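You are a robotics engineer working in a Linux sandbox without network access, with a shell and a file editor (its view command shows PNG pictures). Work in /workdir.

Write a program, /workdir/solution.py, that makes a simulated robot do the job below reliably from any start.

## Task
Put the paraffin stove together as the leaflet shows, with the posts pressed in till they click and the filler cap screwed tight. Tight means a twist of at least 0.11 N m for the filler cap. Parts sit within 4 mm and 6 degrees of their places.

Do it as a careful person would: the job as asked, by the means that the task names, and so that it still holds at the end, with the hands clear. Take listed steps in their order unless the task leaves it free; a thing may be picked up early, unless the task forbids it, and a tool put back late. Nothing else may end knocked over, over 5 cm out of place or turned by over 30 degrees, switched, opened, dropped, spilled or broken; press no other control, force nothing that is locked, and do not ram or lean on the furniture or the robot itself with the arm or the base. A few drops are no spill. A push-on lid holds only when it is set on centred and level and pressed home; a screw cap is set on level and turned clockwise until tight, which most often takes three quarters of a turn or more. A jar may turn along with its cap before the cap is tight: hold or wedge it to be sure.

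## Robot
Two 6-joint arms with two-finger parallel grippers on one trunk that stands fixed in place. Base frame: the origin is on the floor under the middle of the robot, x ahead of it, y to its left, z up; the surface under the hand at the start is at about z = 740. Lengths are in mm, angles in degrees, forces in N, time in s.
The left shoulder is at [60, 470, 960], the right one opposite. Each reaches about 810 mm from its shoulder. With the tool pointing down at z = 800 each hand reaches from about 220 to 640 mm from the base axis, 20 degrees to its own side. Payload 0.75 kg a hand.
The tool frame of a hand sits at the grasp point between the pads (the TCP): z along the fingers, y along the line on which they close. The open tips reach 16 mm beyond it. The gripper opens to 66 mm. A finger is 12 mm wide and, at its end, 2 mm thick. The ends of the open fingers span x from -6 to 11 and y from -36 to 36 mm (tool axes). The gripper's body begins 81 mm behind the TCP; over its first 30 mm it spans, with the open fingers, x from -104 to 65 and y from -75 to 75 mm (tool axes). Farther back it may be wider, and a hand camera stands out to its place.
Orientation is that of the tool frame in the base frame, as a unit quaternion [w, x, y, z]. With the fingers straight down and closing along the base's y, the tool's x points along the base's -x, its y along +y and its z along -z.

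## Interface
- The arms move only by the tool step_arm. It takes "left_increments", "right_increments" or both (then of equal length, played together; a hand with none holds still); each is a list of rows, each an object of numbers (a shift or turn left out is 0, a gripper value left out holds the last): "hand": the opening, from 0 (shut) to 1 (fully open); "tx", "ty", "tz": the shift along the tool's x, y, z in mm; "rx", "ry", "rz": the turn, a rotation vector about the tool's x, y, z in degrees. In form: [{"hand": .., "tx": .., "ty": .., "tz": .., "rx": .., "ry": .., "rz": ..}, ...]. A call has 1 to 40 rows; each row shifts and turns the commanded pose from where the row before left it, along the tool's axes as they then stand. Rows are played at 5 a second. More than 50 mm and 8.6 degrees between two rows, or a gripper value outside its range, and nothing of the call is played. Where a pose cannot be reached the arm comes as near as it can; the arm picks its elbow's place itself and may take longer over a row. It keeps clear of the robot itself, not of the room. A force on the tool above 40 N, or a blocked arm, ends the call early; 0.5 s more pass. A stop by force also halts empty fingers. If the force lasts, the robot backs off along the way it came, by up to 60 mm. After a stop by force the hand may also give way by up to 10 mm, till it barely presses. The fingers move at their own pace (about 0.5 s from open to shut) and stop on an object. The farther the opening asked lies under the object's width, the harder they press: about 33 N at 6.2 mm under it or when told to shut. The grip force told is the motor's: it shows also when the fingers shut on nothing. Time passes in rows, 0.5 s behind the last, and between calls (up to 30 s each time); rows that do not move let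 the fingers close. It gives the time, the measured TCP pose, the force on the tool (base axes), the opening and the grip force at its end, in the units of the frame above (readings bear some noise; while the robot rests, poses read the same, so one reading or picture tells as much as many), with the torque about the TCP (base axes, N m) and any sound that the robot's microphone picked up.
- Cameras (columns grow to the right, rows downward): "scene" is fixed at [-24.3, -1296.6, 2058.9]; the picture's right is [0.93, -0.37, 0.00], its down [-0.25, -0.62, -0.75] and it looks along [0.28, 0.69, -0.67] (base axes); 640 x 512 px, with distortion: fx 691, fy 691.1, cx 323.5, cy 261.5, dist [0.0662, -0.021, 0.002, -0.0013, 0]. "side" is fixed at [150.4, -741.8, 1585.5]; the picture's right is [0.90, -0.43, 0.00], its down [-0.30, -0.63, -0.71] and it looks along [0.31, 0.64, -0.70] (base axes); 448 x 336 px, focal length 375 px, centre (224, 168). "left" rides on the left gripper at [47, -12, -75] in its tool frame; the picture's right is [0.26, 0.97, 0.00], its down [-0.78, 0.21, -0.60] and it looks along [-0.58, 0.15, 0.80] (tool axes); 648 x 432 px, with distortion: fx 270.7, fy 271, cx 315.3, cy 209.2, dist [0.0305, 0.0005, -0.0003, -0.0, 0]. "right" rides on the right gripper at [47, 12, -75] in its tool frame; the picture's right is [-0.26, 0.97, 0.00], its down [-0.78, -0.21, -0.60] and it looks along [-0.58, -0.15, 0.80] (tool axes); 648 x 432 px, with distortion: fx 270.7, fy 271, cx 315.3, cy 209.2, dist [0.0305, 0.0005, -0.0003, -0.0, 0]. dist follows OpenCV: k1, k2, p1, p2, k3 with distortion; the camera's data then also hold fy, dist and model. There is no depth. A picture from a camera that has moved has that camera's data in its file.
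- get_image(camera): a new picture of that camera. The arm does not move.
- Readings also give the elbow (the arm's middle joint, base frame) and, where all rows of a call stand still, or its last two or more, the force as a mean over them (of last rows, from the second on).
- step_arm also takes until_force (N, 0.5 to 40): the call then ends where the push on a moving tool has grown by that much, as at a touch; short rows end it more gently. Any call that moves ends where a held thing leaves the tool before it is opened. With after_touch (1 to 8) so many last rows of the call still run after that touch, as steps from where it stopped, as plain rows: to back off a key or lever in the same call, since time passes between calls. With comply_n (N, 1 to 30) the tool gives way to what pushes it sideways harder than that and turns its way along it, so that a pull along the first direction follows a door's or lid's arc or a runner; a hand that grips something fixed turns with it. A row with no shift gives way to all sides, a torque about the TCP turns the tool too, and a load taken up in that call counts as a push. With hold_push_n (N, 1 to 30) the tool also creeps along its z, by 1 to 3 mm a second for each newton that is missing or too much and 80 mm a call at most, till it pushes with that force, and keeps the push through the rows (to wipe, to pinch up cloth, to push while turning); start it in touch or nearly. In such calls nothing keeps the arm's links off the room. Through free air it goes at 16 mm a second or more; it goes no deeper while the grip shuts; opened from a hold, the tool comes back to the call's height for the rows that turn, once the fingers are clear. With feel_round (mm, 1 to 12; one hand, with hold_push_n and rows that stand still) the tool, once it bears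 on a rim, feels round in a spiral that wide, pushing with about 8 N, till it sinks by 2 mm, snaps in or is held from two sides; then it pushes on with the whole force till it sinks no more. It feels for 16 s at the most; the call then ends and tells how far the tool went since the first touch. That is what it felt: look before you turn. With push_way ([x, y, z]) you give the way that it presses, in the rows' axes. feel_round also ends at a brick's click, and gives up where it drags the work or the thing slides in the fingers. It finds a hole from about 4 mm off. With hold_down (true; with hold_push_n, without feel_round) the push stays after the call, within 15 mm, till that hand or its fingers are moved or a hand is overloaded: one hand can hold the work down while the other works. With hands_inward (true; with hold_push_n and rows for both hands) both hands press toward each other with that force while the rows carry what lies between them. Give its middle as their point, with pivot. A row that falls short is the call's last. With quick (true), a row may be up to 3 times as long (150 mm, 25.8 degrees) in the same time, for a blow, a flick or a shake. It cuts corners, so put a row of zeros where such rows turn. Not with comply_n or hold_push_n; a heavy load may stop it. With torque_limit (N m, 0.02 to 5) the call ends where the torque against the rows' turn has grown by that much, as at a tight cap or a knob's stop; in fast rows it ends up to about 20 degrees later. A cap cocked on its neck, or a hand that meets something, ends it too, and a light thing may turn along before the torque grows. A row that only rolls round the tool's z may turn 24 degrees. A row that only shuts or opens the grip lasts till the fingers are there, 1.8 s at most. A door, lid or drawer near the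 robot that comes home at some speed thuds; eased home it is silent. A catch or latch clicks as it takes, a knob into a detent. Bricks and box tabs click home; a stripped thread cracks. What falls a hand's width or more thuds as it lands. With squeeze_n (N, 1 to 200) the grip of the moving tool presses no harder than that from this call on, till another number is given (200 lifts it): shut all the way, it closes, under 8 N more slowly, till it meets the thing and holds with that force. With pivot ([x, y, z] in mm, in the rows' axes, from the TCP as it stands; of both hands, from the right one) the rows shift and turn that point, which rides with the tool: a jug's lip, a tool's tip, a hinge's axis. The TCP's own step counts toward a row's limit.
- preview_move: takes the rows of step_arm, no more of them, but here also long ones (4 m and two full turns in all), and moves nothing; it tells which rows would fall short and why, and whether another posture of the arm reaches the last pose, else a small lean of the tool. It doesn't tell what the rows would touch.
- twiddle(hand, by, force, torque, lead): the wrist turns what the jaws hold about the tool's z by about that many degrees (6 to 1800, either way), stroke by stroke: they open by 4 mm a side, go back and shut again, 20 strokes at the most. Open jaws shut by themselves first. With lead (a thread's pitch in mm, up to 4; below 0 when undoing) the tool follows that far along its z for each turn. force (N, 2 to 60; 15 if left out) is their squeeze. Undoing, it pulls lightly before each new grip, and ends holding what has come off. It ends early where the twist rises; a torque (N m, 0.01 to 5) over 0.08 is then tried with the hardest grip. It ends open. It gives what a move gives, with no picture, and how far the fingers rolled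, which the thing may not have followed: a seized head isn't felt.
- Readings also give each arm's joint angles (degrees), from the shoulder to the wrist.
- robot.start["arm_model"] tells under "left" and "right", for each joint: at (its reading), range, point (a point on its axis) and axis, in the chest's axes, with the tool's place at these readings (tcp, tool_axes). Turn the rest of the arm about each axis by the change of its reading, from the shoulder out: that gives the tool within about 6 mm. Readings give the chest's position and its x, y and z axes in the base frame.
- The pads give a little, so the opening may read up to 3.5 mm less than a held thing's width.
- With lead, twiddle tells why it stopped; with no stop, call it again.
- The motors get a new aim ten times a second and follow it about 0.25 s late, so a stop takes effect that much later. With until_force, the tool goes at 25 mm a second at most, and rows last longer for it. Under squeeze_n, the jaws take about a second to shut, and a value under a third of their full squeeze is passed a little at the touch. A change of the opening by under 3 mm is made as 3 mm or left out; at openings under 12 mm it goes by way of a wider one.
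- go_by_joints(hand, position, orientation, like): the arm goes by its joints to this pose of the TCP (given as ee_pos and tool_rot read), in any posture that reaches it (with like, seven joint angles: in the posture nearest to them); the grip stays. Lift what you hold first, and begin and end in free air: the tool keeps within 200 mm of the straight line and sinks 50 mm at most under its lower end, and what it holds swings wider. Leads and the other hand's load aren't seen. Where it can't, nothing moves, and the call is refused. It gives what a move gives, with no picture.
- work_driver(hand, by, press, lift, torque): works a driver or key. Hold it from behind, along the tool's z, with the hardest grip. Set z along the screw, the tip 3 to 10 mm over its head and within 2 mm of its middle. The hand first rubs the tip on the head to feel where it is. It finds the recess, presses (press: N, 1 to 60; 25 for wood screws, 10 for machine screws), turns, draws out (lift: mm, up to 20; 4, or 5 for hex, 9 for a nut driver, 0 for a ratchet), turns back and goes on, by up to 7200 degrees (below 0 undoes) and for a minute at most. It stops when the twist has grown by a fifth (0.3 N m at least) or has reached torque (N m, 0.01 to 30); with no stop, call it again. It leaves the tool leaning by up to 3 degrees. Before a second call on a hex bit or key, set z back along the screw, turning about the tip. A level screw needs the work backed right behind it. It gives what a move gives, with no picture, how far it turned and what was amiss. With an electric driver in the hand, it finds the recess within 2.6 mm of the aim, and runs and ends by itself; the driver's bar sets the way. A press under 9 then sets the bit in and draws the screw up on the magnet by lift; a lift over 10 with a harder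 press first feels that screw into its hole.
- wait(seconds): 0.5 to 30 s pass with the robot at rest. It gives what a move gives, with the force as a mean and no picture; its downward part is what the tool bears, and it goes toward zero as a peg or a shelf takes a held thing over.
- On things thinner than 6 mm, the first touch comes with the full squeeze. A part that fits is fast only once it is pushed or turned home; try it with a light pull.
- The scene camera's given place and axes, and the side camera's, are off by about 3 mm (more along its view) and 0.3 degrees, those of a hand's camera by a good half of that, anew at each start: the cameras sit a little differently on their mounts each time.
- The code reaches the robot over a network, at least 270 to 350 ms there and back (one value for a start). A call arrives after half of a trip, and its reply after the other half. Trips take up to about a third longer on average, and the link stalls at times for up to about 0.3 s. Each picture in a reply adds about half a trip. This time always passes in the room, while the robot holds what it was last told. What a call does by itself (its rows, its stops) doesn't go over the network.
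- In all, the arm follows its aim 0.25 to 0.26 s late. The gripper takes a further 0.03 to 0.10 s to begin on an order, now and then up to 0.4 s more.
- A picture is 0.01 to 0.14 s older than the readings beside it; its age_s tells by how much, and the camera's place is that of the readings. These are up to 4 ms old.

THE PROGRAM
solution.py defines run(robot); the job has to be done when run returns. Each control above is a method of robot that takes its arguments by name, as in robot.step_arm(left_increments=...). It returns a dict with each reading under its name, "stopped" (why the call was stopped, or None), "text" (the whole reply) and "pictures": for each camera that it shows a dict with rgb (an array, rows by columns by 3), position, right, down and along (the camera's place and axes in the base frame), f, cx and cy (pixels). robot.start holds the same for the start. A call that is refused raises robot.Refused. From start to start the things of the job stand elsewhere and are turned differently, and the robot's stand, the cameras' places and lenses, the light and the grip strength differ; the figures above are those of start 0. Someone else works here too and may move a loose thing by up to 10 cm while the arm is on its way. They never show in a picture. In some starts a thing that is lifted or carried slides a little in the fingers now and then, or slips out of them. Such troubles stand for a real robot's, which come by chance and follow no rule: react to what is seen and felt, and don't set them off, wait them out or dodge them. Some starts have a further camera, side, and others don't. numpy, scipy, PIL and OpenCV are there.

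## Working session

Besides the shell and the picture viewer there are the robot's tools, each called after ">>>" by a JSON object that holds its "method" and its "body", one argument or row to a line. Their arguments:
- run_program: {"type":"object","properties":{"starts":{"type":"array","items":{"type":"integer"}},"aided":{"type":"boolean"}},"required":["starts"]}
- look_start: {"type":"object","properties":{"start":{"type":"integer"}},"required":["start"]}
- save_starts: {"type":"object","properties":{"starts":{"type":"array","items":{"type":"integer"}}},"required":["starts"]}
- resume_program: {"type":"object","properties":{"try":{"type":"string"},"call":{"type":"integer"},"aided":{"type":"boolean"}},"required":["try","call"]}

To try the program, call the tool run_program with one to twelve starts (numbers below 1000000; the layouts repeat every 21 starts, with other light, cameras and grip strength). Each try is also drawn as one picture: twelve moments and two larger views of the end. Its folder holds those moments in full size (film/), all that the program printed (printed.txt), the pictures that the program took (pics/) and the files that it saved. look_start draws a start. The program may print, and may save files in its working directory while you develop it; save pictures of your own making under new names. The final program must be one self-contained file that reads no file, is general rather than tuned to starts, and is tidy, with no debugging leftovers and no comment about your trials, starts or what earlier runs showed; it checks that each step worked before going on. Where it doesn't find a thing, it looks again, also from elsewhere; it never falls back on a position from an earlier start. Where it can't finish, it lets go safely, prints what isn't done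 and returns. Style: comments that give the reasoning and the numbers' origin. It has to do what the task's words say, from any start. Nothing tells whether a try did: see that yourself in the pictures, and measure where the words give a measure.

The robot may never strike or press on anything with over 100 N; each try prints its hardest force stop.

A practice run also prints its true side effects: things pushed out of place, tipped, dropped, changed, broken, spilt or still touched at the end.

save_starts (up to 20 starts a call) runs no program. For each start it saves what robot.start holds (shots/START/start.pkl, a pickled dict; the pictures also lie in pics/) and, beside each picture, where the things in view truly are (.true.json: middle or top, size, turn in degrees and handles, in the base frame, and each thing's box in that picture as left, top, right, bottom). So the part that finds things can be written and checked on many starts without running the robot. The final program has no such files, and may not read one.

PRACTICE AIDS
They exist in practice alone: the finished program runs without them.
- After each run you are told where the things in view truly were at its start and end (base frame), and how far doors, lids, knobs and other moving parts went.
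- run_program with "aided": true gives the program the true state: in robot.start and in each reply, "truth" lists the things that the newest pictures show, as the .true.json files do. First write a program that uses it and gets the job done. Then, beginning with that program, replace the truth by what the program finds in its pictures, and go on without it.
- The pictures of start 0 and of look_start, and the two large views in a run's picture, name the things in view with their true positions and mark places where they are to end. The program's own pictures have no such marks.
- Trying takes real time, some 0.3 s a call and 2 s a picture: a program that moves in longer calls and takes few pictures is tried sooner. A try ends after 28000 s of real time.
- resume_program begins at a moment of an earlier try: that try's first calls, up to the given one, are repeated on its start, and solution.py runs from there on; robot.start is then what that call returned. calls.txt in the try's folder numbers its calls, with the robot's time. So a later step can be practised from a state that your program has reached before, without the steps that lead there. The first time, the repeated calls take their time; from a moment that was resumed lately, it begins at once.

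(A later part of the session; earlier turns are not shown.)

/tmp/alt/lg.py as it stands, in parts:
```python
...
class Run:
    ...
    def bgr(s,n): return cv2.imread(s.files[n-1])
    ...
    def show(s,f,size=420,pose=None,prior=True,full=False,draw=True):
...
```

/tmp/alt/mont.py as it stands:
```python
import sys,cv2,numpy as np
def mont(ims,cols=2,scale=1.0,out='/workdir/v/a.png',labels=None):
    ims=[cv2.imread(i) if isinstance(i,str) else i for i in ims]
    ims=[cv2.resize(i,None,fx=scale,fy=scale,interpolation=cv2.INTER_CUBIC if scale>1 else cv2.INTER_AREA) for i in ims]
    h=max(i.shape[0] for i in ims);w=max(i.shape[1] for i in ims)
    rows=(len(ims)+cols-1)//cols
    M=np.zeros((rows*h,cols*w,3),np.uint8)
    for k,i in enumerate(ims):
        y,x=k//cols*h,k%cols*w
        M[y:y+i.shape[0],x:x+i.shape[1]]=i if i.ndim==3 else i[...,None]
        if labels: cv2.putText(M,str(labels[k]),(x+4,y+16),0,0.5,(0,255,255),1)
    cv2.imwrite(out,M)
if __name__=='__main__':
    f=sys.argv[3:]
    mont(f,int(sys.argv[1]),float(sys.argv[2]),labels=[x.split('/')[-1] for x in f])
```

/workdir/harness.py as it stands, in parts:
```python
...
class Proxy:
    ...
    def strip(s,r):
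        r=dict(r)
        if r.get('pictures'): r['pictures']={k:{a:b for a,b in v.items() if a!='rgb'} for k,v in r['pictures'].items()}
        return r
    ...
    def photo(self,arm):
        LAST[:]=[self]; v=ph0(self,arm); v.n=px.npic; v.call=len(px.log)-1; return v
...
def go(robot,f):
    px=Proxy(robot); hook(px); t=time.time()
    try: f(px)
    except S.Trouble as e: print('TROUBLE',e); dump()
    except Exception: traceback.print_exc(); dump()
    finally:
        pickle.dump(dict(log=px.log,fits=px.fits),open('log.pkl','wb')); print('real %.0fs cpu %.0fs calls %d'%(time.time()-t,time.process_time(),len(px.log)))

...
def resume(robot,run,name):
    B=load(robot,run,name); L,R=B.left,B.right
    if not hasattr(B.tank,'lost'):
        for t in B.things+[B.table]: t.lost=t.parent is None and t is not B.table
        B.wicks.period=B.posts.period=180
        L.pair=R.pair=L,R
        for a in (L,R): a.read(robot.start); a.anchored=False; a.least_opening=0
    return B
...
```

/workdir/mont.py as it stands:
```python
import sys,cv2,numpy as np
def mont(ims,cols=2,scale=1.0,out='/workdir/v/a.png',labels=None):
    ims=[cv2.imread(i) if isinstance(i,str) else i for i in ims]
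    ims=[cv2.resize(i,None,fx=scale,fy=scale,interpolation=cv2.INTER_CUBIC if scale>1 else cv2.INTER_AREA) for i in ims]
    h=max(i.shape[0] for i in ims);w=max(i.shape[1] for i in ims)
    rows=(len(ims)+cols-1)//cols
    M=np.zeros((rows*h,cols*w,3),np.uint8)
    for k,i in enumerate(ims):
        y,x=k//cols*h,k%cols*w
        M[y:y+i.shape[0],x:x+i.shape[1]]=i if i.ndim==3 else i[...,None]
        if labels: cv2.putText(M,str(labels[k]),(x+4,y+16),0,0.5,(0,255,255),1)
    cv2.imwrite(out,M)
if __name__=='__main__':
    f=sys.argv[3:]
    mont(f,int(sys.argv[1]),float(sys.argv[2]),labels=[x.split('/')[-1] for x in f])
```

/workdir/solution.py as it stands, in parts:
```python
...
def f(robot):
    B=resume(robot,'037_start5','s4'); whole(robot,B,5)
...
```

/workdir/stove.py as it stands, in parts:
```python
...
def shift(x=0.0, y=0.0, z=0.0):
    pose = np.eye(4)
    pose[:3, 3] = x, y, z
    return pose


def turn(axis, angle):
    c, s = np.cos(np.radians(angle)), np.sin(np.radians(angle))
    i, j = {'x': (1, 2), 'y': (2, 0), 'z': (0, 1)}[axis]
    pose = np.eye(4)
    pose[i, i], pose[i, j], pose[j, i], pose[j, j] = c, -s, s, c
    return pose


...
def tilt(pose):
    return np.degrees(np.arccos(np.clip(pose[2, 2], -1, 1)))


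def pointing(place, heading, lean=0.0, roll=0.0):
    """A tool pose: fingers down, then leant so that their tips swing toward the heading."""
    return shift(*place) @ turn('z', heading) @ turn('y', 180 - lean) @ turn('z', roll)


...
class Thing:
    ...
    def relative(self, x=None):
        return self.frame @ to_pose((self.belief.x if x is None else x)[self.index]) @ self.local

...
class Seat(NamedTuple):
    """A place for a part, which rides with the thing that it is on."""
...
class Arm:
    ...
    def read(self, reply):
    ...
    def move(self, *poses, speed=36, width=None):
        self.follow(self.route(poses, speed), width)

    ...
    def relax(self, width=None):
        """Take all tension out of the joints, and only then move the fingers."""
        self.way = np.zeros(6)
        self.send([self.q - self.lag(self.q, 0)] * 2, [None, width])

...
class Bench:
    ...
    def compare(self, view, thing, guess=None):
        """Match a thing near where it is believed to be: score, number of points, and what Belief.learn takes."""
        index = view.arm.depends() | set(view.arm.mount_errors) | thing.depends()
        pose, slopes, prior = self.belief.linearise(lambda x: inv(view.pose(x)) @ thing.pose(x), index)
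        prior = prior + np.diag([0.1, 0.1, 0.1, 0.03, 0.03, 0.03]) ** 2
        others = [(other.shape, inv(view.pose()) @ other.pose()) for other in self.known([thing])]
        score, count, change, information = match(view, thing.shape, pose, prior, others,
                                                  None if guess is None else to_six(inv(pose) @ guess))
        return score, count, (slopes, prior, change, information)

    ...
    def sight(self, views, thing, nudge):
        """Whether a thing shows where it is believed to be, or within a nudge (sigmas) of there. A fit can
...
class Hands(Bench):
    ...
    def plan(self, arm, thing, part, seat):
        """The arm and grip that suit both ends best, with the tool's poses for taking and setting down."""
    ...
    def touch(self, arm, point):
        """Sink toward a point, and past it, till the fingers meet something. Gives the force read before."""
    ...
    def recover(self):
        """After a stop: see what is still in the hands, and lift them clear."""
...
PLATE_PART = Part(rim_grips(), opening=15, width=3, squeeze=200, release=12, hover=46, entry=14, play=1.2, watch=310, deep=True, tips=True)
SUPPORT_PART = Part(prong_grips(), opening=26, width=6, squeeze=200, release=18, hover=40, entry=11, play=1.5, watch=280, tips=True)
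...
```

>>> {"method": "resume_program", "body": {
  "try": "037_start5",
  "call": 480
}}

```text
start 5: the program ran to its end; ended at 1673 s after 298 calls; force stops 0; side effects: wick rest is still touched; picture: runs/040_start5/film.png
truly, at the start (base frame, mm): stove tank middle [488.0, 28.0, 790.0], turned -87.0 degrees; wick middle [559.0, 293.0, 803.0], turned -71.0 degrees; wick middle [570.0, 261.0, 803.0], turned -71.0 degrees; wick middle [581.0, 229.0, 803.0], turned -71.0 degrees; wick middle [592.0, 197.0, 803.0], turned -71.0 degrees; wick middle [593.0, 305.0, 803.0], turned -71.0 degrees; wick middle [604.0, 273.0, 803.0], turned -71.0 degrees; wick middle [615.0, 241.0, 803.0], turned -71.0 degrees; wick middle [626.0, 209.0, 803.0], turned -71.0 degrees; narrow sleeve middle [408.0, -160.0, 780.0], turned -79.0 degrees; wide sleeve middle [545.0, -387.0, 780.0], turned -111.0 degrees; heat jacket middle [543.0, -210.0, 780.0], turned -95.0 degrees; flame spreader middle [312.0, -154.0, 752.0], turned -101.0 degrees; drip plate middle [391.0, 352.0, 748.0], turned -90.0 degrees; pot support middle [356.0, -328.0, 756.0], turned -85.0 degrees; post middle [608.0, 473.0, 814.0], turned -113.0 degrees
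truly, at the end (base frame, mm): stove tank middle [593.0, 94.0, 790.0], turned -44.0 degrees; wick middle [607.0, 130.0, 803.0], turned -45.0 degrees; wick middle [578.0, 129.0, 803.0], turned -46.0 degrees; wick middle [559.0, 79.0, 803.0], turned -48.0 degrees; wick middle [608.0, 59.0, 803.0], turned -54.0 degrees; wick middle [558.0, 108.0, 803.0], turned -55.0 degrees; wick middle [579.0, 59.0, 803.0], turned -45.0 degrees; wick middle [628.0, 80.0, 803.0], turned -26.0 degrees; wick middle [628.0, 110.0, 803.0], turned -46.0 degrees; narrow sleeve middle [592.0, 95.0, 872.0], turned -113.0 degrees; wide sleeve middle [593.0, 96.0, 872.0], turned -130.0 degrees; heat jacket middle [593.0, 96.0, 872.0], turned -63.0 degrees; flame spreader middle [592.0, 96.0, 916.0], turned 168.0 degrees; drip plate middle [593.0, 93.0, 926.0], turned -44.0 degrees; pot support middle [348.0, -332.0, 994.0], turned 140.0 degrees; post middle [620.0, 0.0, 864.0], turned -31.0 degrees
.77  0.06  4.04] [0.31, 0.31, 0.35, 0.04] [489.33  28.47   3.76]
  lower -0.5,0.9,1.6 -0.9,0.7,-0.7 -0.6,-0.3,-0.6 -0.5,-0.8,-1.4 0.9,-1.1,-5.4/2 0.9,-0.9,-6.3/2 -0.7,1.5,-11.5 -0.6,0.5,-12.8 0.4,-0.8,-13.4 0.9,-1.0,-14.8/12 z -0.8 tilt 0.3 [-1.1  3.2 11.1]
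   evidence drip plate 0.15 1 0.3 best 3.0
   evidence drip plate 1 1 23.7 best 3.0
   evidence drip plate 1 -1 26.8 best 23.7
held drip plate [-1.03 -1.11 -1.38 -4.45  3.49  3.72] [0.33, 0.34, 0.33, 0.37] [489.82  27.92   3.58]
  highest side [ 1.17 -0.67  5.69] 9.8
Trying again, as the drip plate did not go in.
   evidence drip plate 0.15 1 -4.0 best 3.0
   evidence drip plate 1 1 24.9 best 3.0
held drip plate [ -1.58  -2.8   -0.75 -11.22   4.22   4.34] [0.32, 0.33, 0.34, 0.01] [490.05  27.96   3.42]
  lower -1.0,-0.2,6.0 -0.8,0.3,3.6/2 0.6,0.7,-0.1 0.1,0.5,-2.1 0.2,-0.9,-3.6 -0.2,-0.9,-5.9/3 -1.4,0.6,-8.7 -1.1,-0.1,-10.2 -0.3,-0.8,-12.2/2 -0.0,-0.9,-12.4/3 1.7,-0.7,-13.2/14 z 0.8 tilt 0.8 [-4.4  3.2 10.8]
   evidence drip plate 0.15 1 7.9 best 3.0
   evidence drip plate 1 1 27.6 best 7.9
   evidence drip plate 1 -1 29.3 best 27.6
held drip plate [-2.65 -2.25 -0.96 -8.75  7.18  3.89] [0.35, 0.44, 0.43, 0.37] [490.51  27.4    3.21]
  highest side [ 1.54 -0.19  5.69] 9.4
Trying again, as the drip plate did not go in.
held drip plate [-2.42 -2.37 -0.9  -9.05  7.3   4.28] [0.3, 0.38, 0.43, 0.3] [490.72  27.48   3.16]
  lower -1.0,0.6,9.0 -0.4,0.1,4.4 -0.1,-0.7,3.8 0.9,0.4,0.7 -0.6,0.3,-2.6 0.1,0.5,-5.7 0.3,0.5,-7.0 -0.1,-0.4,-10.1 0.8,0.1,-12.3 1.4,-0.3,-12.5/13 z 1.5 tilt 0.5 [-2.5  2.  11.5]
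held drip plate [-2.3  -2.3  -0.99 -8.35  8.09  4.13] [0.37, 0.43, 0.44, 0.37] [490.9   27.45   3.14]
  highest side [ 1.5  -0.62  2.69] 2.8
check drip plate [ 1.3  -0.4   1.19  0.11 -0.35  0.24] [0.36, 0.39, 0.4, 0.34]
== saved s5 at call 548 t=1078.0
plan pot support right -1.6 35.0 [   6.   49.   92.   26.   68. -150.] [50. 44. 60. -1. 41.  3.]
miss [ 1.03  1.41 -1.33] [ 0.38  0.23 -0.33 -0.3  -0.19  0.18] [ 0.25 -0.37  0.01  0.16]
grasp [ 0.82 -1.52  1.05] opening 5.6 [0.34, 0.34]
   evidence pot support 0.15 1 -6.1 best 3.0
hangs [-0.  0.  0. -0. -0. -0.] [0.04, 0.04]
   evidence tank 0.15 1 -34.6 best 3.0
Trying again, as the tank is not where it should be.
Trying again, as the tank was not found.
Trying again, as the tank was not found.
Trying again, as the tank was not found.
Trying again, as the tank was not found.
TROUBLE the tank was not found
== saved end at call 778 t=1672.5
real 993s cpu 52s calls 299
```

View /workdir/v/a.png

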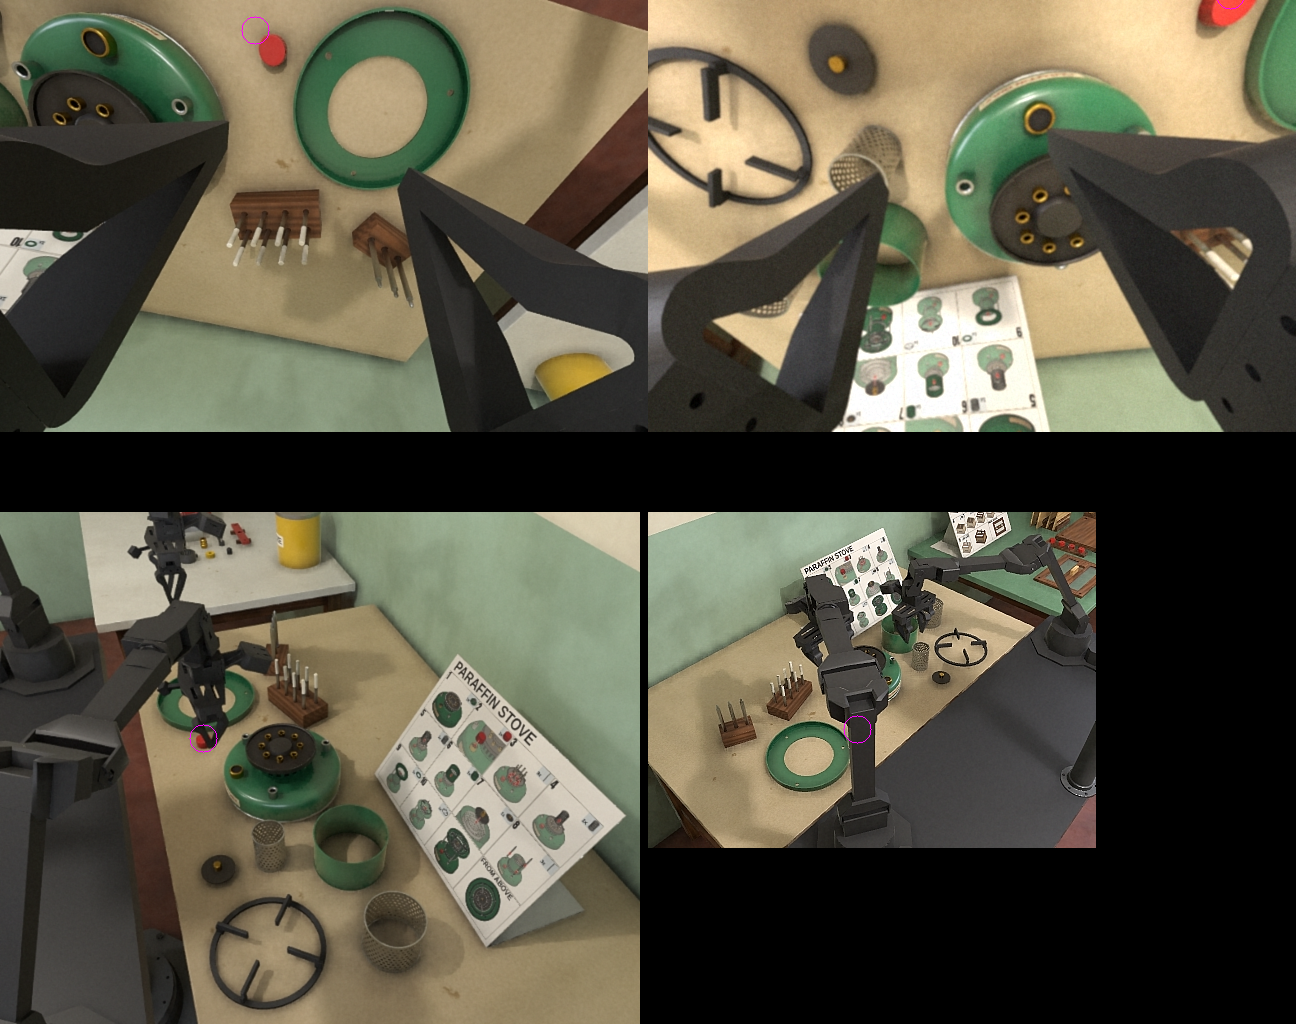

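```bash
cd /workdir; head -20 runs/040_start5/printed.txt | cut -c1-250; cat > t45.py <<'E'
from lg import *
r=Run('040_start5')
fs=[f for f in r.fits if f['name']=='pot support']
n0=fs[0]['n']; print([(f['n'],f['call'],f['arm'],round(f['score'],2)) for f in fs])
ims=[r.show(fs[0],full=True,size=640)[100:540],r.show([f for f in fs if f['n']==n0+1][0],full=True,size=640)[100:540],r.bgr(n0+2),r.bgr(n0+3)]
mont(ims,2)
for i in range(fs[0]['call'],fs[0]['call']+14):
    n,kw,rep=r.log[i]; print(i,n,rep.get('t'),rep.get('right_ee_pos'),rep.get('right_opening'),rep.get('right_ft_force'),rep.get('right_wrist_torque'),len(kw.get('right_increments',[])),len(kw.get('left_increments',[])))
E
python3 t45.py
```

```text
plan drip plate left 14.4 6.0 [  1.  31. 122.  -9.  25.  -3.] [-41.  41.  60.   1.  73. -60.]
miss [-0.87  1.88  0.49] [ 0.38 -0.02 -0.16  0.25  0.65  0.1 ] [ 0.25 -0.77 -0.18  0.02]
miss [-2.86  0.25 -0.7 ] [ 0.24 -0.1   0.37  0.13  0.19 -0.14] [ 0.24 -0.71 -0.19  0.05]
miss [-0.37 -0.2   0.5 ] [ 0.19 -0.15  0.14  0.17  0.48 -0.12] [ 0.22 -0.69 -0.2   0.04]
grasp [-0.28  1.04 -4.16] opening 2.4 [0.55, 0.55]
hangs [ 0.65 -0.05  1.85 -1.89 -4.41  3.89] [0.63, 0.64]
   evidence drip plate 0.15 1 1.1 best 3.0
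   evidence drip plate 1 1 22.9 best 3.0
held drip plate [ 0.01 -1.83 -1.49 -7.77  0.06  4.04] [0.31, 0.31, 0.35, 0.04] [489.33  28.47   3.76]
  lower -0.5,0.9,1.6 -0.9,0.7,-0.7 -0.6,-0.3,-0.6 -0.5,-0.8,-1.4 0.9,-1.1,-5.4/2 0.9,-0.9,-6.3/2 -0.7,1.5,-11.5 -0.6,0.5,-12.8 0.4,-0.8,-13.4 0.9,-1.0,-14.8/12 z -0.8 tilt 0.3 [-1.1  3.2 11.1]
   evidence drip plate 0.15 1 0.3 best 3.0
   evidence drip plate 1 1 23.7 best 3.0
   evidence drip plate 1 -1 26.8 best 23.7
held drip plate [-1.03 -1.11 -1.38 -4.45  3.49  3.72] [0.33, 0.34, 0.33, 0.37] [489.82  27.92   3.58]
  highest side [ 1.17 -0.67  5.69] 9.8
Trying again, as the drip plate did not go in.
   evidence drip plate 0.15 1 -4.0 best 3.0
   evidence drip plate 1 1 24.9 best 3.0
held drip plate [ -1.58  -2.8   -0.75 -11.22   4.22   4.34] [0.32, 0.33, 0.34, 0.01] [490.05  27.96   3.42]
  lower -1.0,-0.2,6.0 -0.8,0.3,3.6/2 0.6,0.7,-0.1 0.1,0.5,-2.1 0.2,-0.9,-3.6 -0.2,-0.9,-5.9/3 -1.4,0.6,-8.7 -1.1,-0.1,-10.2 -0.3,-0.8,-12.2/2 -0.0,-0.9,-12.4/3 1.7,-0.7,-13.2/14 z 0.8 tilt 0.8 [-4.4  3.2 10.8]
[(17, 71, 'right', np.float64(0.34)), (17, 71, 'right', np.float64(0.34)), (18, 75, 'right', np.float64(0.04)), (18, 75, 'right', np.float64(0.04))]
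71 get_image None None None None None 0 0
72 step_arm 1095.0 [389.5, -355.5, 763.5] 25.5 [0.1, -0.5, -0.1] [-0.01, -0.03, -0.01] 7 0
73 step_arm 1096.2 [389.5, -355.8, 763.5] 5.6 [0.4, 0.6, 0.2] [0.02, 0.02, -0.03] 1 0
74 step_arm 1098.9 [389.5, -357.4, 810.9] 5.6 [2.5, 0.0, -3.2] [0.0, 0.11, 0.06] 9 0
75 get_image None None None None None 0 0
76 step_arm 1108.8 [461.7, -3.8, 975.3] 5.6 [1.6, 2.5, -3.3] [-0.09, 0.1, 0.03] 39 0
77 get_image None None None None None 0 0
78 get_image None None None None None 0 0
79 step_arm 1113.6 [461.6, -4.1, 975.4] 5.6 [1.0, 1.4, -3.5] [-0.02, 0.07, -0.02] 0 4
80 step_arm 1117.6 [461.6, -4.2, 975.5] 5.6 [0.5, 0.5, -3.6] [-0.04, 0.06, 0.02] 0 15
81 step_arm 1119.8 [461.8, -4.6, 1031.1] 5.6 [0.9, 0.5, -2.8] [-0.28, 0.22, -0.01] 7 0
82 step_arm 1124.8 [331.6, -342.2, 1034.7] 5.6 [-0.3, 0.2, -4.0] [-0.02, -0.04, 0.02] 20 0
83 step_arm 1128.8 [331.6, -342.1, 1035.0] 5.6 [-0.2, 0.2, -4.1] [-0.07, 0.05, 0.03] 0 16
84 get_image None None None None None 0 0
```

View /workdir/v/a.png

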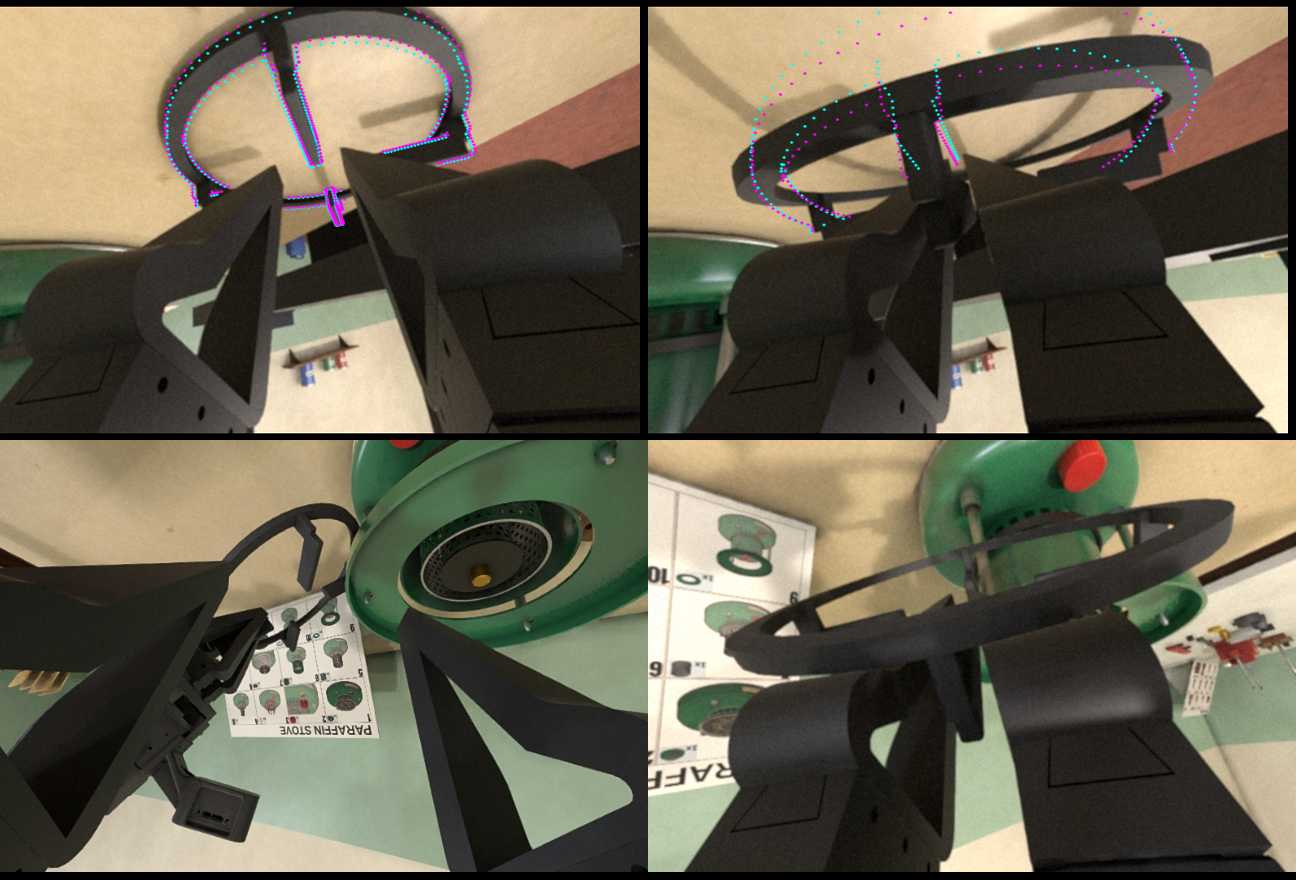

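```bash
cd /workdir; python3 - <<'E'
from lg import *
for run in ('034_start0','036_start2','037_start5','040_start5','037_start6','038_start7','038_start8'):
    r=Run(run); 
    print(run,[(k[0][0],rep[k[0]+'_opening'],rep[k[0]+'_grasp_force']) for n,kw,rep in r.log if kw.get('squeeze_n',0)>=30 for k in [[a.split('_')[0] for a in kw if 'incr' in a]]])
E
grep -h 'held pot' runs/03[3-8]*/printed.txt | cut -c1-100; tail -n 3 runs/040_start5/calls.txt; grep -n '' runs/040_start5/calls.txt | sed -n '546,556p'
```

```text
034_start0 [('l', 3.1, 32.9), ('r', 5.7, 33.0)]
036_start2 [('l', 3.4, 32.6), ('r', 5.6, 33.0)]
037_start5 [('r', 1.8, 23.4), ('r', 1.4, 23.1), ('l', 8.4, 22.6), ('l', 8.4, 23.2), ('l', 8.4, 23.6), ('l', 2.4, 23.3)]
040_start5 [('l', 2.4, 23.0), ('r', 5.6, 22.6)]
037_start6 [('r', 1.3, 32.9), ('r', 1.3, 32.8), ('l', 8.5, 32.9), ('l', 8.5, 33.2), ('l', 8.5, 32.6), ('l', 3.1, 32.6), ('r', 5.8, 33.3)]
038_start7 [('r', 1.8, 23.1), ('r', 0.7, 22.4), ('l', 8.6, 22.9), ('l', 8.6, 23.2), ('l', 8.6, 22.6), ('l', 3.2, 9.5), ('r', 5.8, 23.5)]
038_start8 [('r', 2.1, 23.0), ('r', 1.7, 23.5), ('l', 8.6, 23.0), ('l', 8.6, 23.3), ('l', 8.4, 23.4), ('l', 2.5, 22.7), ('r', 5.7, 23.5)]
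held pot support [ 0.6   0.09 -0.51  0.36 -0.42  0.31] [0.27, 0.0, 0.24, 0.16] [501.18  37.79  -3.7 
held pot support [-1.17  0.27  1.22  0.16 -0.4   0.34] [0.41, 0.45, 0.31, 0.12] [509.81  27.28  -9.4
held pot support [-0.41 -0.15  0.66  0.08 -1.04  0.09] [0.44, 0.41, 0.26, 0.2] [510.08  27.39  -9.52
held pot support [ 0.35  0.34  1.51  0.3  -0.64  0.13] [0.44, 0.52, 0.29, 0.07] [471.01  38.73  -3.2
held pot support [ 0.67  0.55  1.    0.43 -0.88  0.15] [0.43, 0.27, 0.26, 0.16] [471.21  38.83  -3.2
held pot support [-0.88  0.3   0.39  0.15  5.49  0.21] [0.41, 0.4, 0.3, 0.19] [516.74  36.9    2.75]
held pot support [-1.12  0.33  1.44  0.23  4.04 -0.02] [0.43, 0.15, 0.28, 0.09] [516.63  36.99   2.7
held pot support [-1.23  0.51  1.48 -0.03 -0.61  0.11] [0.37, 0.36, 0.26, 0.15] [533.37  39.52   4.8
held pot support [-1.17  0.7   1.24 -0.13 -1.33 -0.25] [0.39, 0.21, 0.29, 0.1] [533.53  39.63   5.  
776 1669.0 s get_image
777 1672.5 s step_arm
778 1672.8 s get_image
546:546 1078.0 s step_arm
547:547 1078.3 s get_image
548:548 1078.8 s get_image
549:549 1084.8 s step_arm
550:550 1091.8 s step_arm
551:551 1092.3 s get_image
552:552 1095.0 s step_arm
553:553 1096.2 s step_arm
554:554 1098.9 s step_arm
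555:555 1099.3 s get_image
556:556 1108.8 s step_arm
```

```bash
cd /workdir; for r in 028 029 030 031 032 033; do echo $r; grep -h 'grasp\|plan' runs/${r}_start0/printed.txt | cut -c1-120 | head -6; done
cat > solution.py <<'E'
import sys; sys.path.insert(0,'/workdir')
from harness import *
def trial(B,arm,thing,part,seat):
    def tell(tag):
        v=B.photo(arm); ok=B.sight([v],thing,S.SLID)
        print(tag,ok,B.belief.x[thing.index],'open',arm.opening,'F',arm.force,arm.torque,[(t['centre'],t['yaw'],t['tilt']) for t in B.robot.truth if t['name']==thing.name],'believed',thing.pose()[:3,3],S.tilt(thing.pose()).round(1))
    arm,take,put=B.plan(arm,thing,part,seat); origin=thing.pose()
    B.take(arm,thing,part,S.inv(thing.pose())@take); tell('lifted')
    p=arm.pose()
    for k in range(2):
        arm.move(S.shift(0,0,40)@p,S.shift(-10,20*arm.side,0)@p,S.shift(0,0,40)@p,p,speed=45); tell('shaken')
    arm.read(B.robot.wait(seconds=30)); arm.read(B.robot.wait(seconds=30)); tell('waited')
    pose=origin@S.inv(thing.relative()); arm.move(S.shift(z=10)@pose,speed=14); B.touch(arm,pose[:3,3])
    arm.held=None; arm.relax(part.release); thing.put(B.table,S.inv(B.table.pose())@origin,(3,3,.3,.1,.1,2)); arm.move(S.shift(z=45)@arm.pose(),speed=16)
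def f(robot):
    B=resume(robot,'037_start5','s4'); L,R=B.left,B.right
    grips=[S.turn('z',60+side*angle)@S.pointing((-92.5,0,-0.8),0,-2,90*side)@S.shift(z=-16) for angle in (14,19) for side in (-1,1)]
    part=S.PLATE_PART._replace(grips=grips,opening=62,width=48,release=58)
    try: trial(B,L,B.plate,part,S.Seat(B.tank,S.shift(z=177.5)))
    except S.Trouble as e: print(e); B.recover()
    grips=[S.turn('z',45)@S.pointing((-62.5,0,29),90*side,lean) for lean in (0,15,25,35) for side in (-1,1)]
    part=S.SUPPORT_PART._replace(grips=grips,opening=66,width=59,release=66)
    trial(B,R,B.support,part,S.Seat(B.tank,S.shift(z=180.5)))
def run(robot): go(robot,f)
E
```

```text
028
plan post left 2.8 38.0 [-2. 40. 85. -8. 19.  2.] [-38.  62.  34.   0.  48. -11.]
grasp [ 6.11 -0.68  4.47] opening 8.5 [0.63, 0.57]
029
plan post left 2.7 38.0 [-2. 40. 85. -8. 19.  2.] [-38.  62.  34.   0.  48. -11.]
grasp [5.36 0.24 4.22] opening 8.5 [0.63, 0.57]
plan post left 16.4 26.0 [-6. 43. 74. -3. 39. -6.] [-40.  32.  83.   1.  41. -14.]
grasp [1.15 0.02 1.6 ] opening 8.5 [0.62, 0.54]
plan post left 14.7 32.0 [  0.  42.  79.   3.  29. -15.] [-57.  55.  44.  17.  57. -45.]
grasp [ 0.72 -1.36 -1.04] opening 8.5 [0.68, 0.5]
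030
plan drip plate left 1.2 18.0 [-49.  46.  90.  13.  58. -51.] [-41.  30.  79.  -7.  55.  95.]
grasp [ 0.88  0.37 -0.28] opening 4.8 [0.32]
031
032
plan drip plate left 15.1 10.0 [ -0.  32. 118. -25.  32.  12.] [-30.  49.  47. -14.  82. -29.]
033
```

>>> {"method": "resume_program", "body": {
  "try": "037_start5",
  "call": 480,
  "aided": true
}}

```text
start 5: the program ran to its end; ended at 1099 s after 39 calls; force stops 0; side effects: none; picture: runs/041_start5/film.png
truly, at the start (base frame, mm): stove tank middle [488.0, 28.0, 790.0], turned -87.0 degrees; wick middle [559.0, 293.0, 803.0], turned -71.0 degrees; wick middle [570.0, 261.0, 803.0], turned -71.0 degrees; wick middle [581.0, 229.0, 803.0], turned -71.0 degrees; wick middle [592.0, 197.0, 803.0], turned -71.0 degrees; wick middle [593.0, 305.0, 803.0], turned -71.0 degrees; wick middle [604.0, 273.0, 803.0], turned -71.0 degrees; wick middle [615.0, 241.0, 803.0], turned -71.0 degrees; wick middle [626.0, 209.0, 803.0], turned -71.0 degrees; narrow sleeve middle [408.0, -160.0, 780.0], turned -79.0 degrees; wide sleeve middle [545.0, -387.0, 780.0], turned -111.0 degrees; heat jacket middle [543.0, -210.0, 780.0], turned -95.0 degrees; flame spreader middle [312.0, -154.0, 752.0], turned -101.0 degrees; drip plate middle [391.0, 352.0, 748.0], turned -90.0 degrees; pot support middle [356.0, -328.0, 756.0], turned -85.0 degrees; post middle [608.0, 473.0, 814.0], turned -113.0 degrees
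truly, at the end (base frame, mm): stove tank middle [489.0, 28.0, 790.0], turned -86.0 degrees; narrow sleeve middle [490.0, 29.0, 872.0], turned -155.0 degrees; wide sleeve middle [490.0, 30.0, 872.0], turned -172.0 degrees; heat jacket middle [490.0, 29.0, 872.0], turned -105.0 degrees; flame spreader middle [490.0, 30.0, 916.0], turned 126.0 degrees; drip plate middle [390.0, 363.0, 748.0], turned -90.0 degrees; pot support middle [356.0, -326.0, 756.0], turned -83.0 degrees; post middle [446.0, -60.0, 864.0], turned -74.0 degrees; post middle [435.0, 110.0, 864.0], turned 152.0 degrees; post middle [587.0, 34.0, 864.0], turned 155.0 degrees; filler cap middle [395.0, 22.0, 805.0], turned 4.0 degrees; wick block middle [592.0, 252.0, 760.0], turned -71.0 degrees; post block middle [595.0, 444.0, 760.0], turned -112.0 degrees; leaflet middle [776.0, -232.0, 873.0], turned -89.0 degrees
plan drip plate left 0.9 2.0 [-34.  40. 104.   1.  35. -21.] [-49.  50.  45.   4.  87.  79.]
miss [-0.49  3.52 -0.96] [0.41 0.05 0.19 0.01 0.21 0.45] [ 0.3  -0.75 -0.15 -0.03]
miss [-0.46  0.07  0.05] [ 0.17 -0.04  0.21  0.    0.05 -0.13] [ 0.3  -0.72 -0.15 -0.05]
grasp [ 1.69  1.21 -3.63] opening 47.6 [0.5, 0.5]
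  [11] !! step_arm stopped in row 5 (left hand): the held thing left the tool; the commanded pose is now the measured one ['stopped in row 5 (left hand): the held thing left the tool; the commanded pose is now the measured one']
stopped in row 5 (left hand): the held thing left the tool; the commanded pose is now the measured one
plan pot support right 11.3 35.0 [  16.   51.   87.   30.   67. -142.] [43. 55. 40.  4. 50. -7.]
miss [-3.16  1.05 -1.06] [ 0.55 -0.36  0.72 -0.43 -0.77  0.4 ] [ 0.03 -0.04 -0.07  0.15]
miss [ 0.36 -0.55 -0.37] [ 0.22 -0.04  0.19 -0.35 -0.23  0.43] [ 0.02 -0.01 -0.08  0.14]
grasp [ 1.01  0.21 -0.13] opening 57.7 [0.32, 0.31]
hangs [ 2.19  0.76 -3.93  2.01 -0.39  0.68] [0.32, 0.32]
lifted True [ 2.31  0.76 -4.07  2.07 -0.75  0.83] open 57.7 F [ 1.4  0.  -5.1] [ 0.14 -0.07  0.06] [([357.0, -329.0, 802.0], -85.0, 1)] believed [ 356.79 -329.96  783.83] 0.3
shaken True [ 2.38  0.75 -4.17  2.15 -0.92  0.97] open 57.7 F [-2.3 -0.5 -3.3] [ 0.23 -0.25 -0.05] [([356.0, -328.0, 800.0], -84.0, 1)] believed [ 355.47 -329.48  781.73] 0.2
shaken True [ 2.42  0.74 -4.21  2.18 -1.05  1.05] open 57.7 F [-0.5 -0.3 -4. ] [ 0.2  -0.13 -0.03] [([355.0, -329.0, 798.0], -85.0, 1)] believed [ 354.4  -330.11  779.95] 0.3
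waited True [ 2.45  0.72 -4.22  2.09 -1.19  1.01] open 57.7 F [-0.1 -0.4 -4.2] [ 0.18 -0.11  0.  ] [([357.0, -329.0, 800.0], -85.0, 1)] believed [ 356.78 -330.68  781.83] 0.2
real 121s cpu 2s calls 40
```

```bash
cd /workdir; python3 - <<'E'
from lg import *
for run in ('041_start5','040_start5','038_start7','038_start8','037_start6','036_start2'):
    r=Run(run); k=[i for i,(n,kw,rep) in enumerate(r.log) if kw.get('squeeze_n')==7][0]
    print(run,' | '.join(f"{rep['left_ee_pos'][2]:.1f} F{rep['left_ft_force'][2]:.1f} o{rep['left_opening']:.1f}" for n,kw,rep in r.log[k-8:k+3] if n=='step_arm'))
    print([l.strip()[:60] for l in open(r.d+'/printed.txt') if l.startswith('grasp') ][-2:])
E
```

```text
041_start5 805.0 F1.0 o61.9 | 764.0 F-0.5 o61.9 | 765.0 F-0.8 o61.9 | 762.0 F0.5 o61.9 | 756.9 F1.4 o61.9 | 756.5 F14.4 o62.6 | 756.6 F3.1 o61.9 | 756.4 F1.1 o47.9 | 756.4 F0.8 o47.6 | 795.2 F-2.1 o0.0
['grasp [ 1.69  1.21 -3.63] opening 47.6 [0.5, 0.5]', 'grasp [ 1.01  0.21 -0.13] opening 57.7 [0.32, 0.31]']
040_start5 766.7 F0.4 o14.7 | 765.5 F-1.2 o14.7 | 766.7 F-0.8 o14.7 | 761.6 F2.3 o14.7 | 758.9 F1.3 o14.7 | 757.0 F16.9 o14.3 | 757.2 F2.8 o15.0 | 758.2 F-0.3 o2.8 | 758.2 F0.1 o2.4 | 806.9 F-4.2 o3.5
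['grasp [-0.28  1.04 -4.16] opening 2.4 [0.55, 0.55]', 'grasp [ 0.82 -1.52  1.05] opening 5.6 [0.34, 0.34]']
038_start7 807.1 F-0.6 o14.8 | 767.5 F-1.2 o14.8 | 764.0 F0.7 o14.8 | 759.6 F1.3 o14.8 | 758.8 F8.8 o15.1 | 758.8 F1.5 o14.8 | 759.6 F2.1 o3.2 | 759.6 F1.8 o3.2 | 806.5 F-3.0 o4.7
['grasp [-0.8   0.17 -3.11] opening 3.2 [0.55, 0.51]', 'grasp [-1.43  1.76  1.3 ] opening 5.8 [0.35, 0.36]']
038_start8 766.0 F-0.1 o14.4 | 765.5 F-0.8 o14.4 | 767.8 F-0.9 o14.4 | 764.0 F1.8 o14.4 | 759.1 F1.7 o14.4 | 758.7 F6.8 o14.8 | 758.8 F2.1 o14.8 | 759.9 F0.6 o2.9 | 760.0 F0.0 o2.5 | 806.8 F-3.4 o4.2
['grasp [-3.83 -1.62 -4.6 ] opening 2.5 [0.53, 0.5]', 'grasp [-0.41  0.39  0.68] opening 5.7 [0.37, 0.38]']
037_start6 809.3 F-0.5 o14.6 | 768.0 F-0.8 o14.6 | 769.0 F0.4 o14.6 | 763.6 F1.4 o14.6 | 759.0 F2.7 o14.6 | 758.4 F8.3 o14.4 | 758.4 F4.2 o14.6 | 759.2 F2.1 o3.4 | 759.1 F3.4 o3.1 | 806.2 F-5.0 o2.9
['grasp [-1.24 -1.41 -2.13] opening 3.1 [0.54, 0.61]', 'grasp [ 0.22 -0.56 -0.14] opening 5.8 [0.54, 0.35]']
036_start2 809.7 F-0.3 o15.5 | 767.8 F0.3 o15.5 | 767.8 F-0.8 o15.5 | 764.7 F1.3 o15.5 | 760.1 F1.4 o15.5 | 757.8 F17.9 o15.5 | 758.1 F9.6 o15.2 | 759.0 F3.2 o3.7 | 759.0 F1.8 o3.4 | 805.0 F-3.7 o3.1
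['grasp [ 0.07 -1.83 -2.75] opening 3.4 [0.62]', 'grasp [ 0.26 -0.21  0.12] opening 5.6 [0.49, 0.37]']
```

```bash
cd /workdir; grep '^pressed' runs/*/printed.txt | cut -c6-120; grep -B1 -A1 'pop' runs/*/printed.txt | head
```

```text
029_start0/printed.txt:pressed [ 1.8 -1.1 10.3] [ 2.3  -1.76  2.87] ['snap']
029_start0/printed.txt:pressed [ 1.4 -0.1 11.1] [ 0.22 -0.53  2.22] ['snap']
029_start0/printed.txt:pressed [-0.1 -1.5  7.8] [ 1.58 -1.04  3.3 ] ['snap']
035_start2/printed.txt:pressed [-2.6 -0.5  4.8] [ 0.38 -0.25  2.55] ['snap']
035_start2/printed.txt:pressed [ 1.1 -0.1 11.1] [ 2.22 -0.96  2.07] ['snap']
035_start2/printed.txt:pressed [ 1.1 -0.9  9.4] [ 2.5  -2.03  2.05] ['snap']
037_start5/printed.txt:pressed [ 4.9 -3.3 13.2] [-0.36  0.19  1.8 ] ['snap']
037_start5/printed.txt:pressed [ 0.8 -1.8 16.5] [ 1.46 -1.19  1.21] ['snap']
037_start5/printed.txt:pressed [ 0.8 -3.4 11.6] [ 1.95 -2.19  1.46] ['snap']
037_start6/printed.txt:pressed [ 4.7 -3.7 10.3] [ 2.14 -0.54  1.97] ['snap']
037_start6/printed.txt:pressed [ 1.5 -2.1 14.2] [ 1.44 -0.64  1.4 ] ['snap']
037_start6/printed.txt:pressed [ 3.2 -3.7 10.5] [0.71 0.09 1.79] ['snap']
038_start7/printed.txt:pressed [ 1.6 -0.6 11.7] [ 1.5  -1.77  1.91] ['snap']
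038_start7/printed.txt:pressed [-0.2  1.3 11.7] [ 1.42 -1.26  2.36] ['snap']
038_start7/printed.txt:pressed [ 2.7 -3.3 12.8] [ 0.67 -0.55  1.61] ['snap']
038_start8/printed.txt:pressed [ 1.3  0.1 10.1] [ 1.91 -0.93  2.39] ['snap']
038_start8/printed.txt:pressed [-2.2  3.1 12.7] [ 2.96 -2.41  1.71] ['snap']
038_start8/printed.txt:pressed [ 1.2  0.  13.8] [ 1.19 -1.5   2.52] ['snap']
runs/028_start0/printed.txt-  [20] !! step_arm None ['heard: snap']
runs/028_start0/printed.txt:  [28] !! step_arm None ['heard: pop']
runs/028_start0/printed.txt-  [29] !! step_arm None ['heard: snap']
runs/028_start0/printed.txt:  lower 0.3,0.3,1.4 0.0,0.5,-2.3 -0.6,0.4,-6.3 2.3,-1.4,-13.5/9 3.4,-1.9,-13.7/8 4.0,-2.6,-13.8/8 4.0,-3.2,-14.1/10snap 3.9,-3.4,-14.1/13 4.3,-3.3,-14.3/15 4.9,-3.9,-14.3/16 5.3,-4.6,-14.2/18 6.5,-5.6,-14.4/16 7.0,-5.9,-14.5/18 7.4,-6.7,-14.4/20 9.9,-7.2,-14.8/16pop 10.2,-7.5,-14.7/19snap 10.9,-8.2,-14.8/24 11.1,-8.5,-14.7/23 11.7,-9.0,-14.7/28 12.4,-9.6,-14.5/26 13.4,-9.9,-14.3/27 14.8,-10.7,-14.3/30 15.4,-11.4,-14.2/33 z 2.8 tilt 5.1 [-6.3  6.4 34.3]
runs/028_start0/printed.txt-check post [  0.45   0.44   0.34   0.02   0.18 -30.55] [0.28, 0.0, 0.38, 0.47]
```

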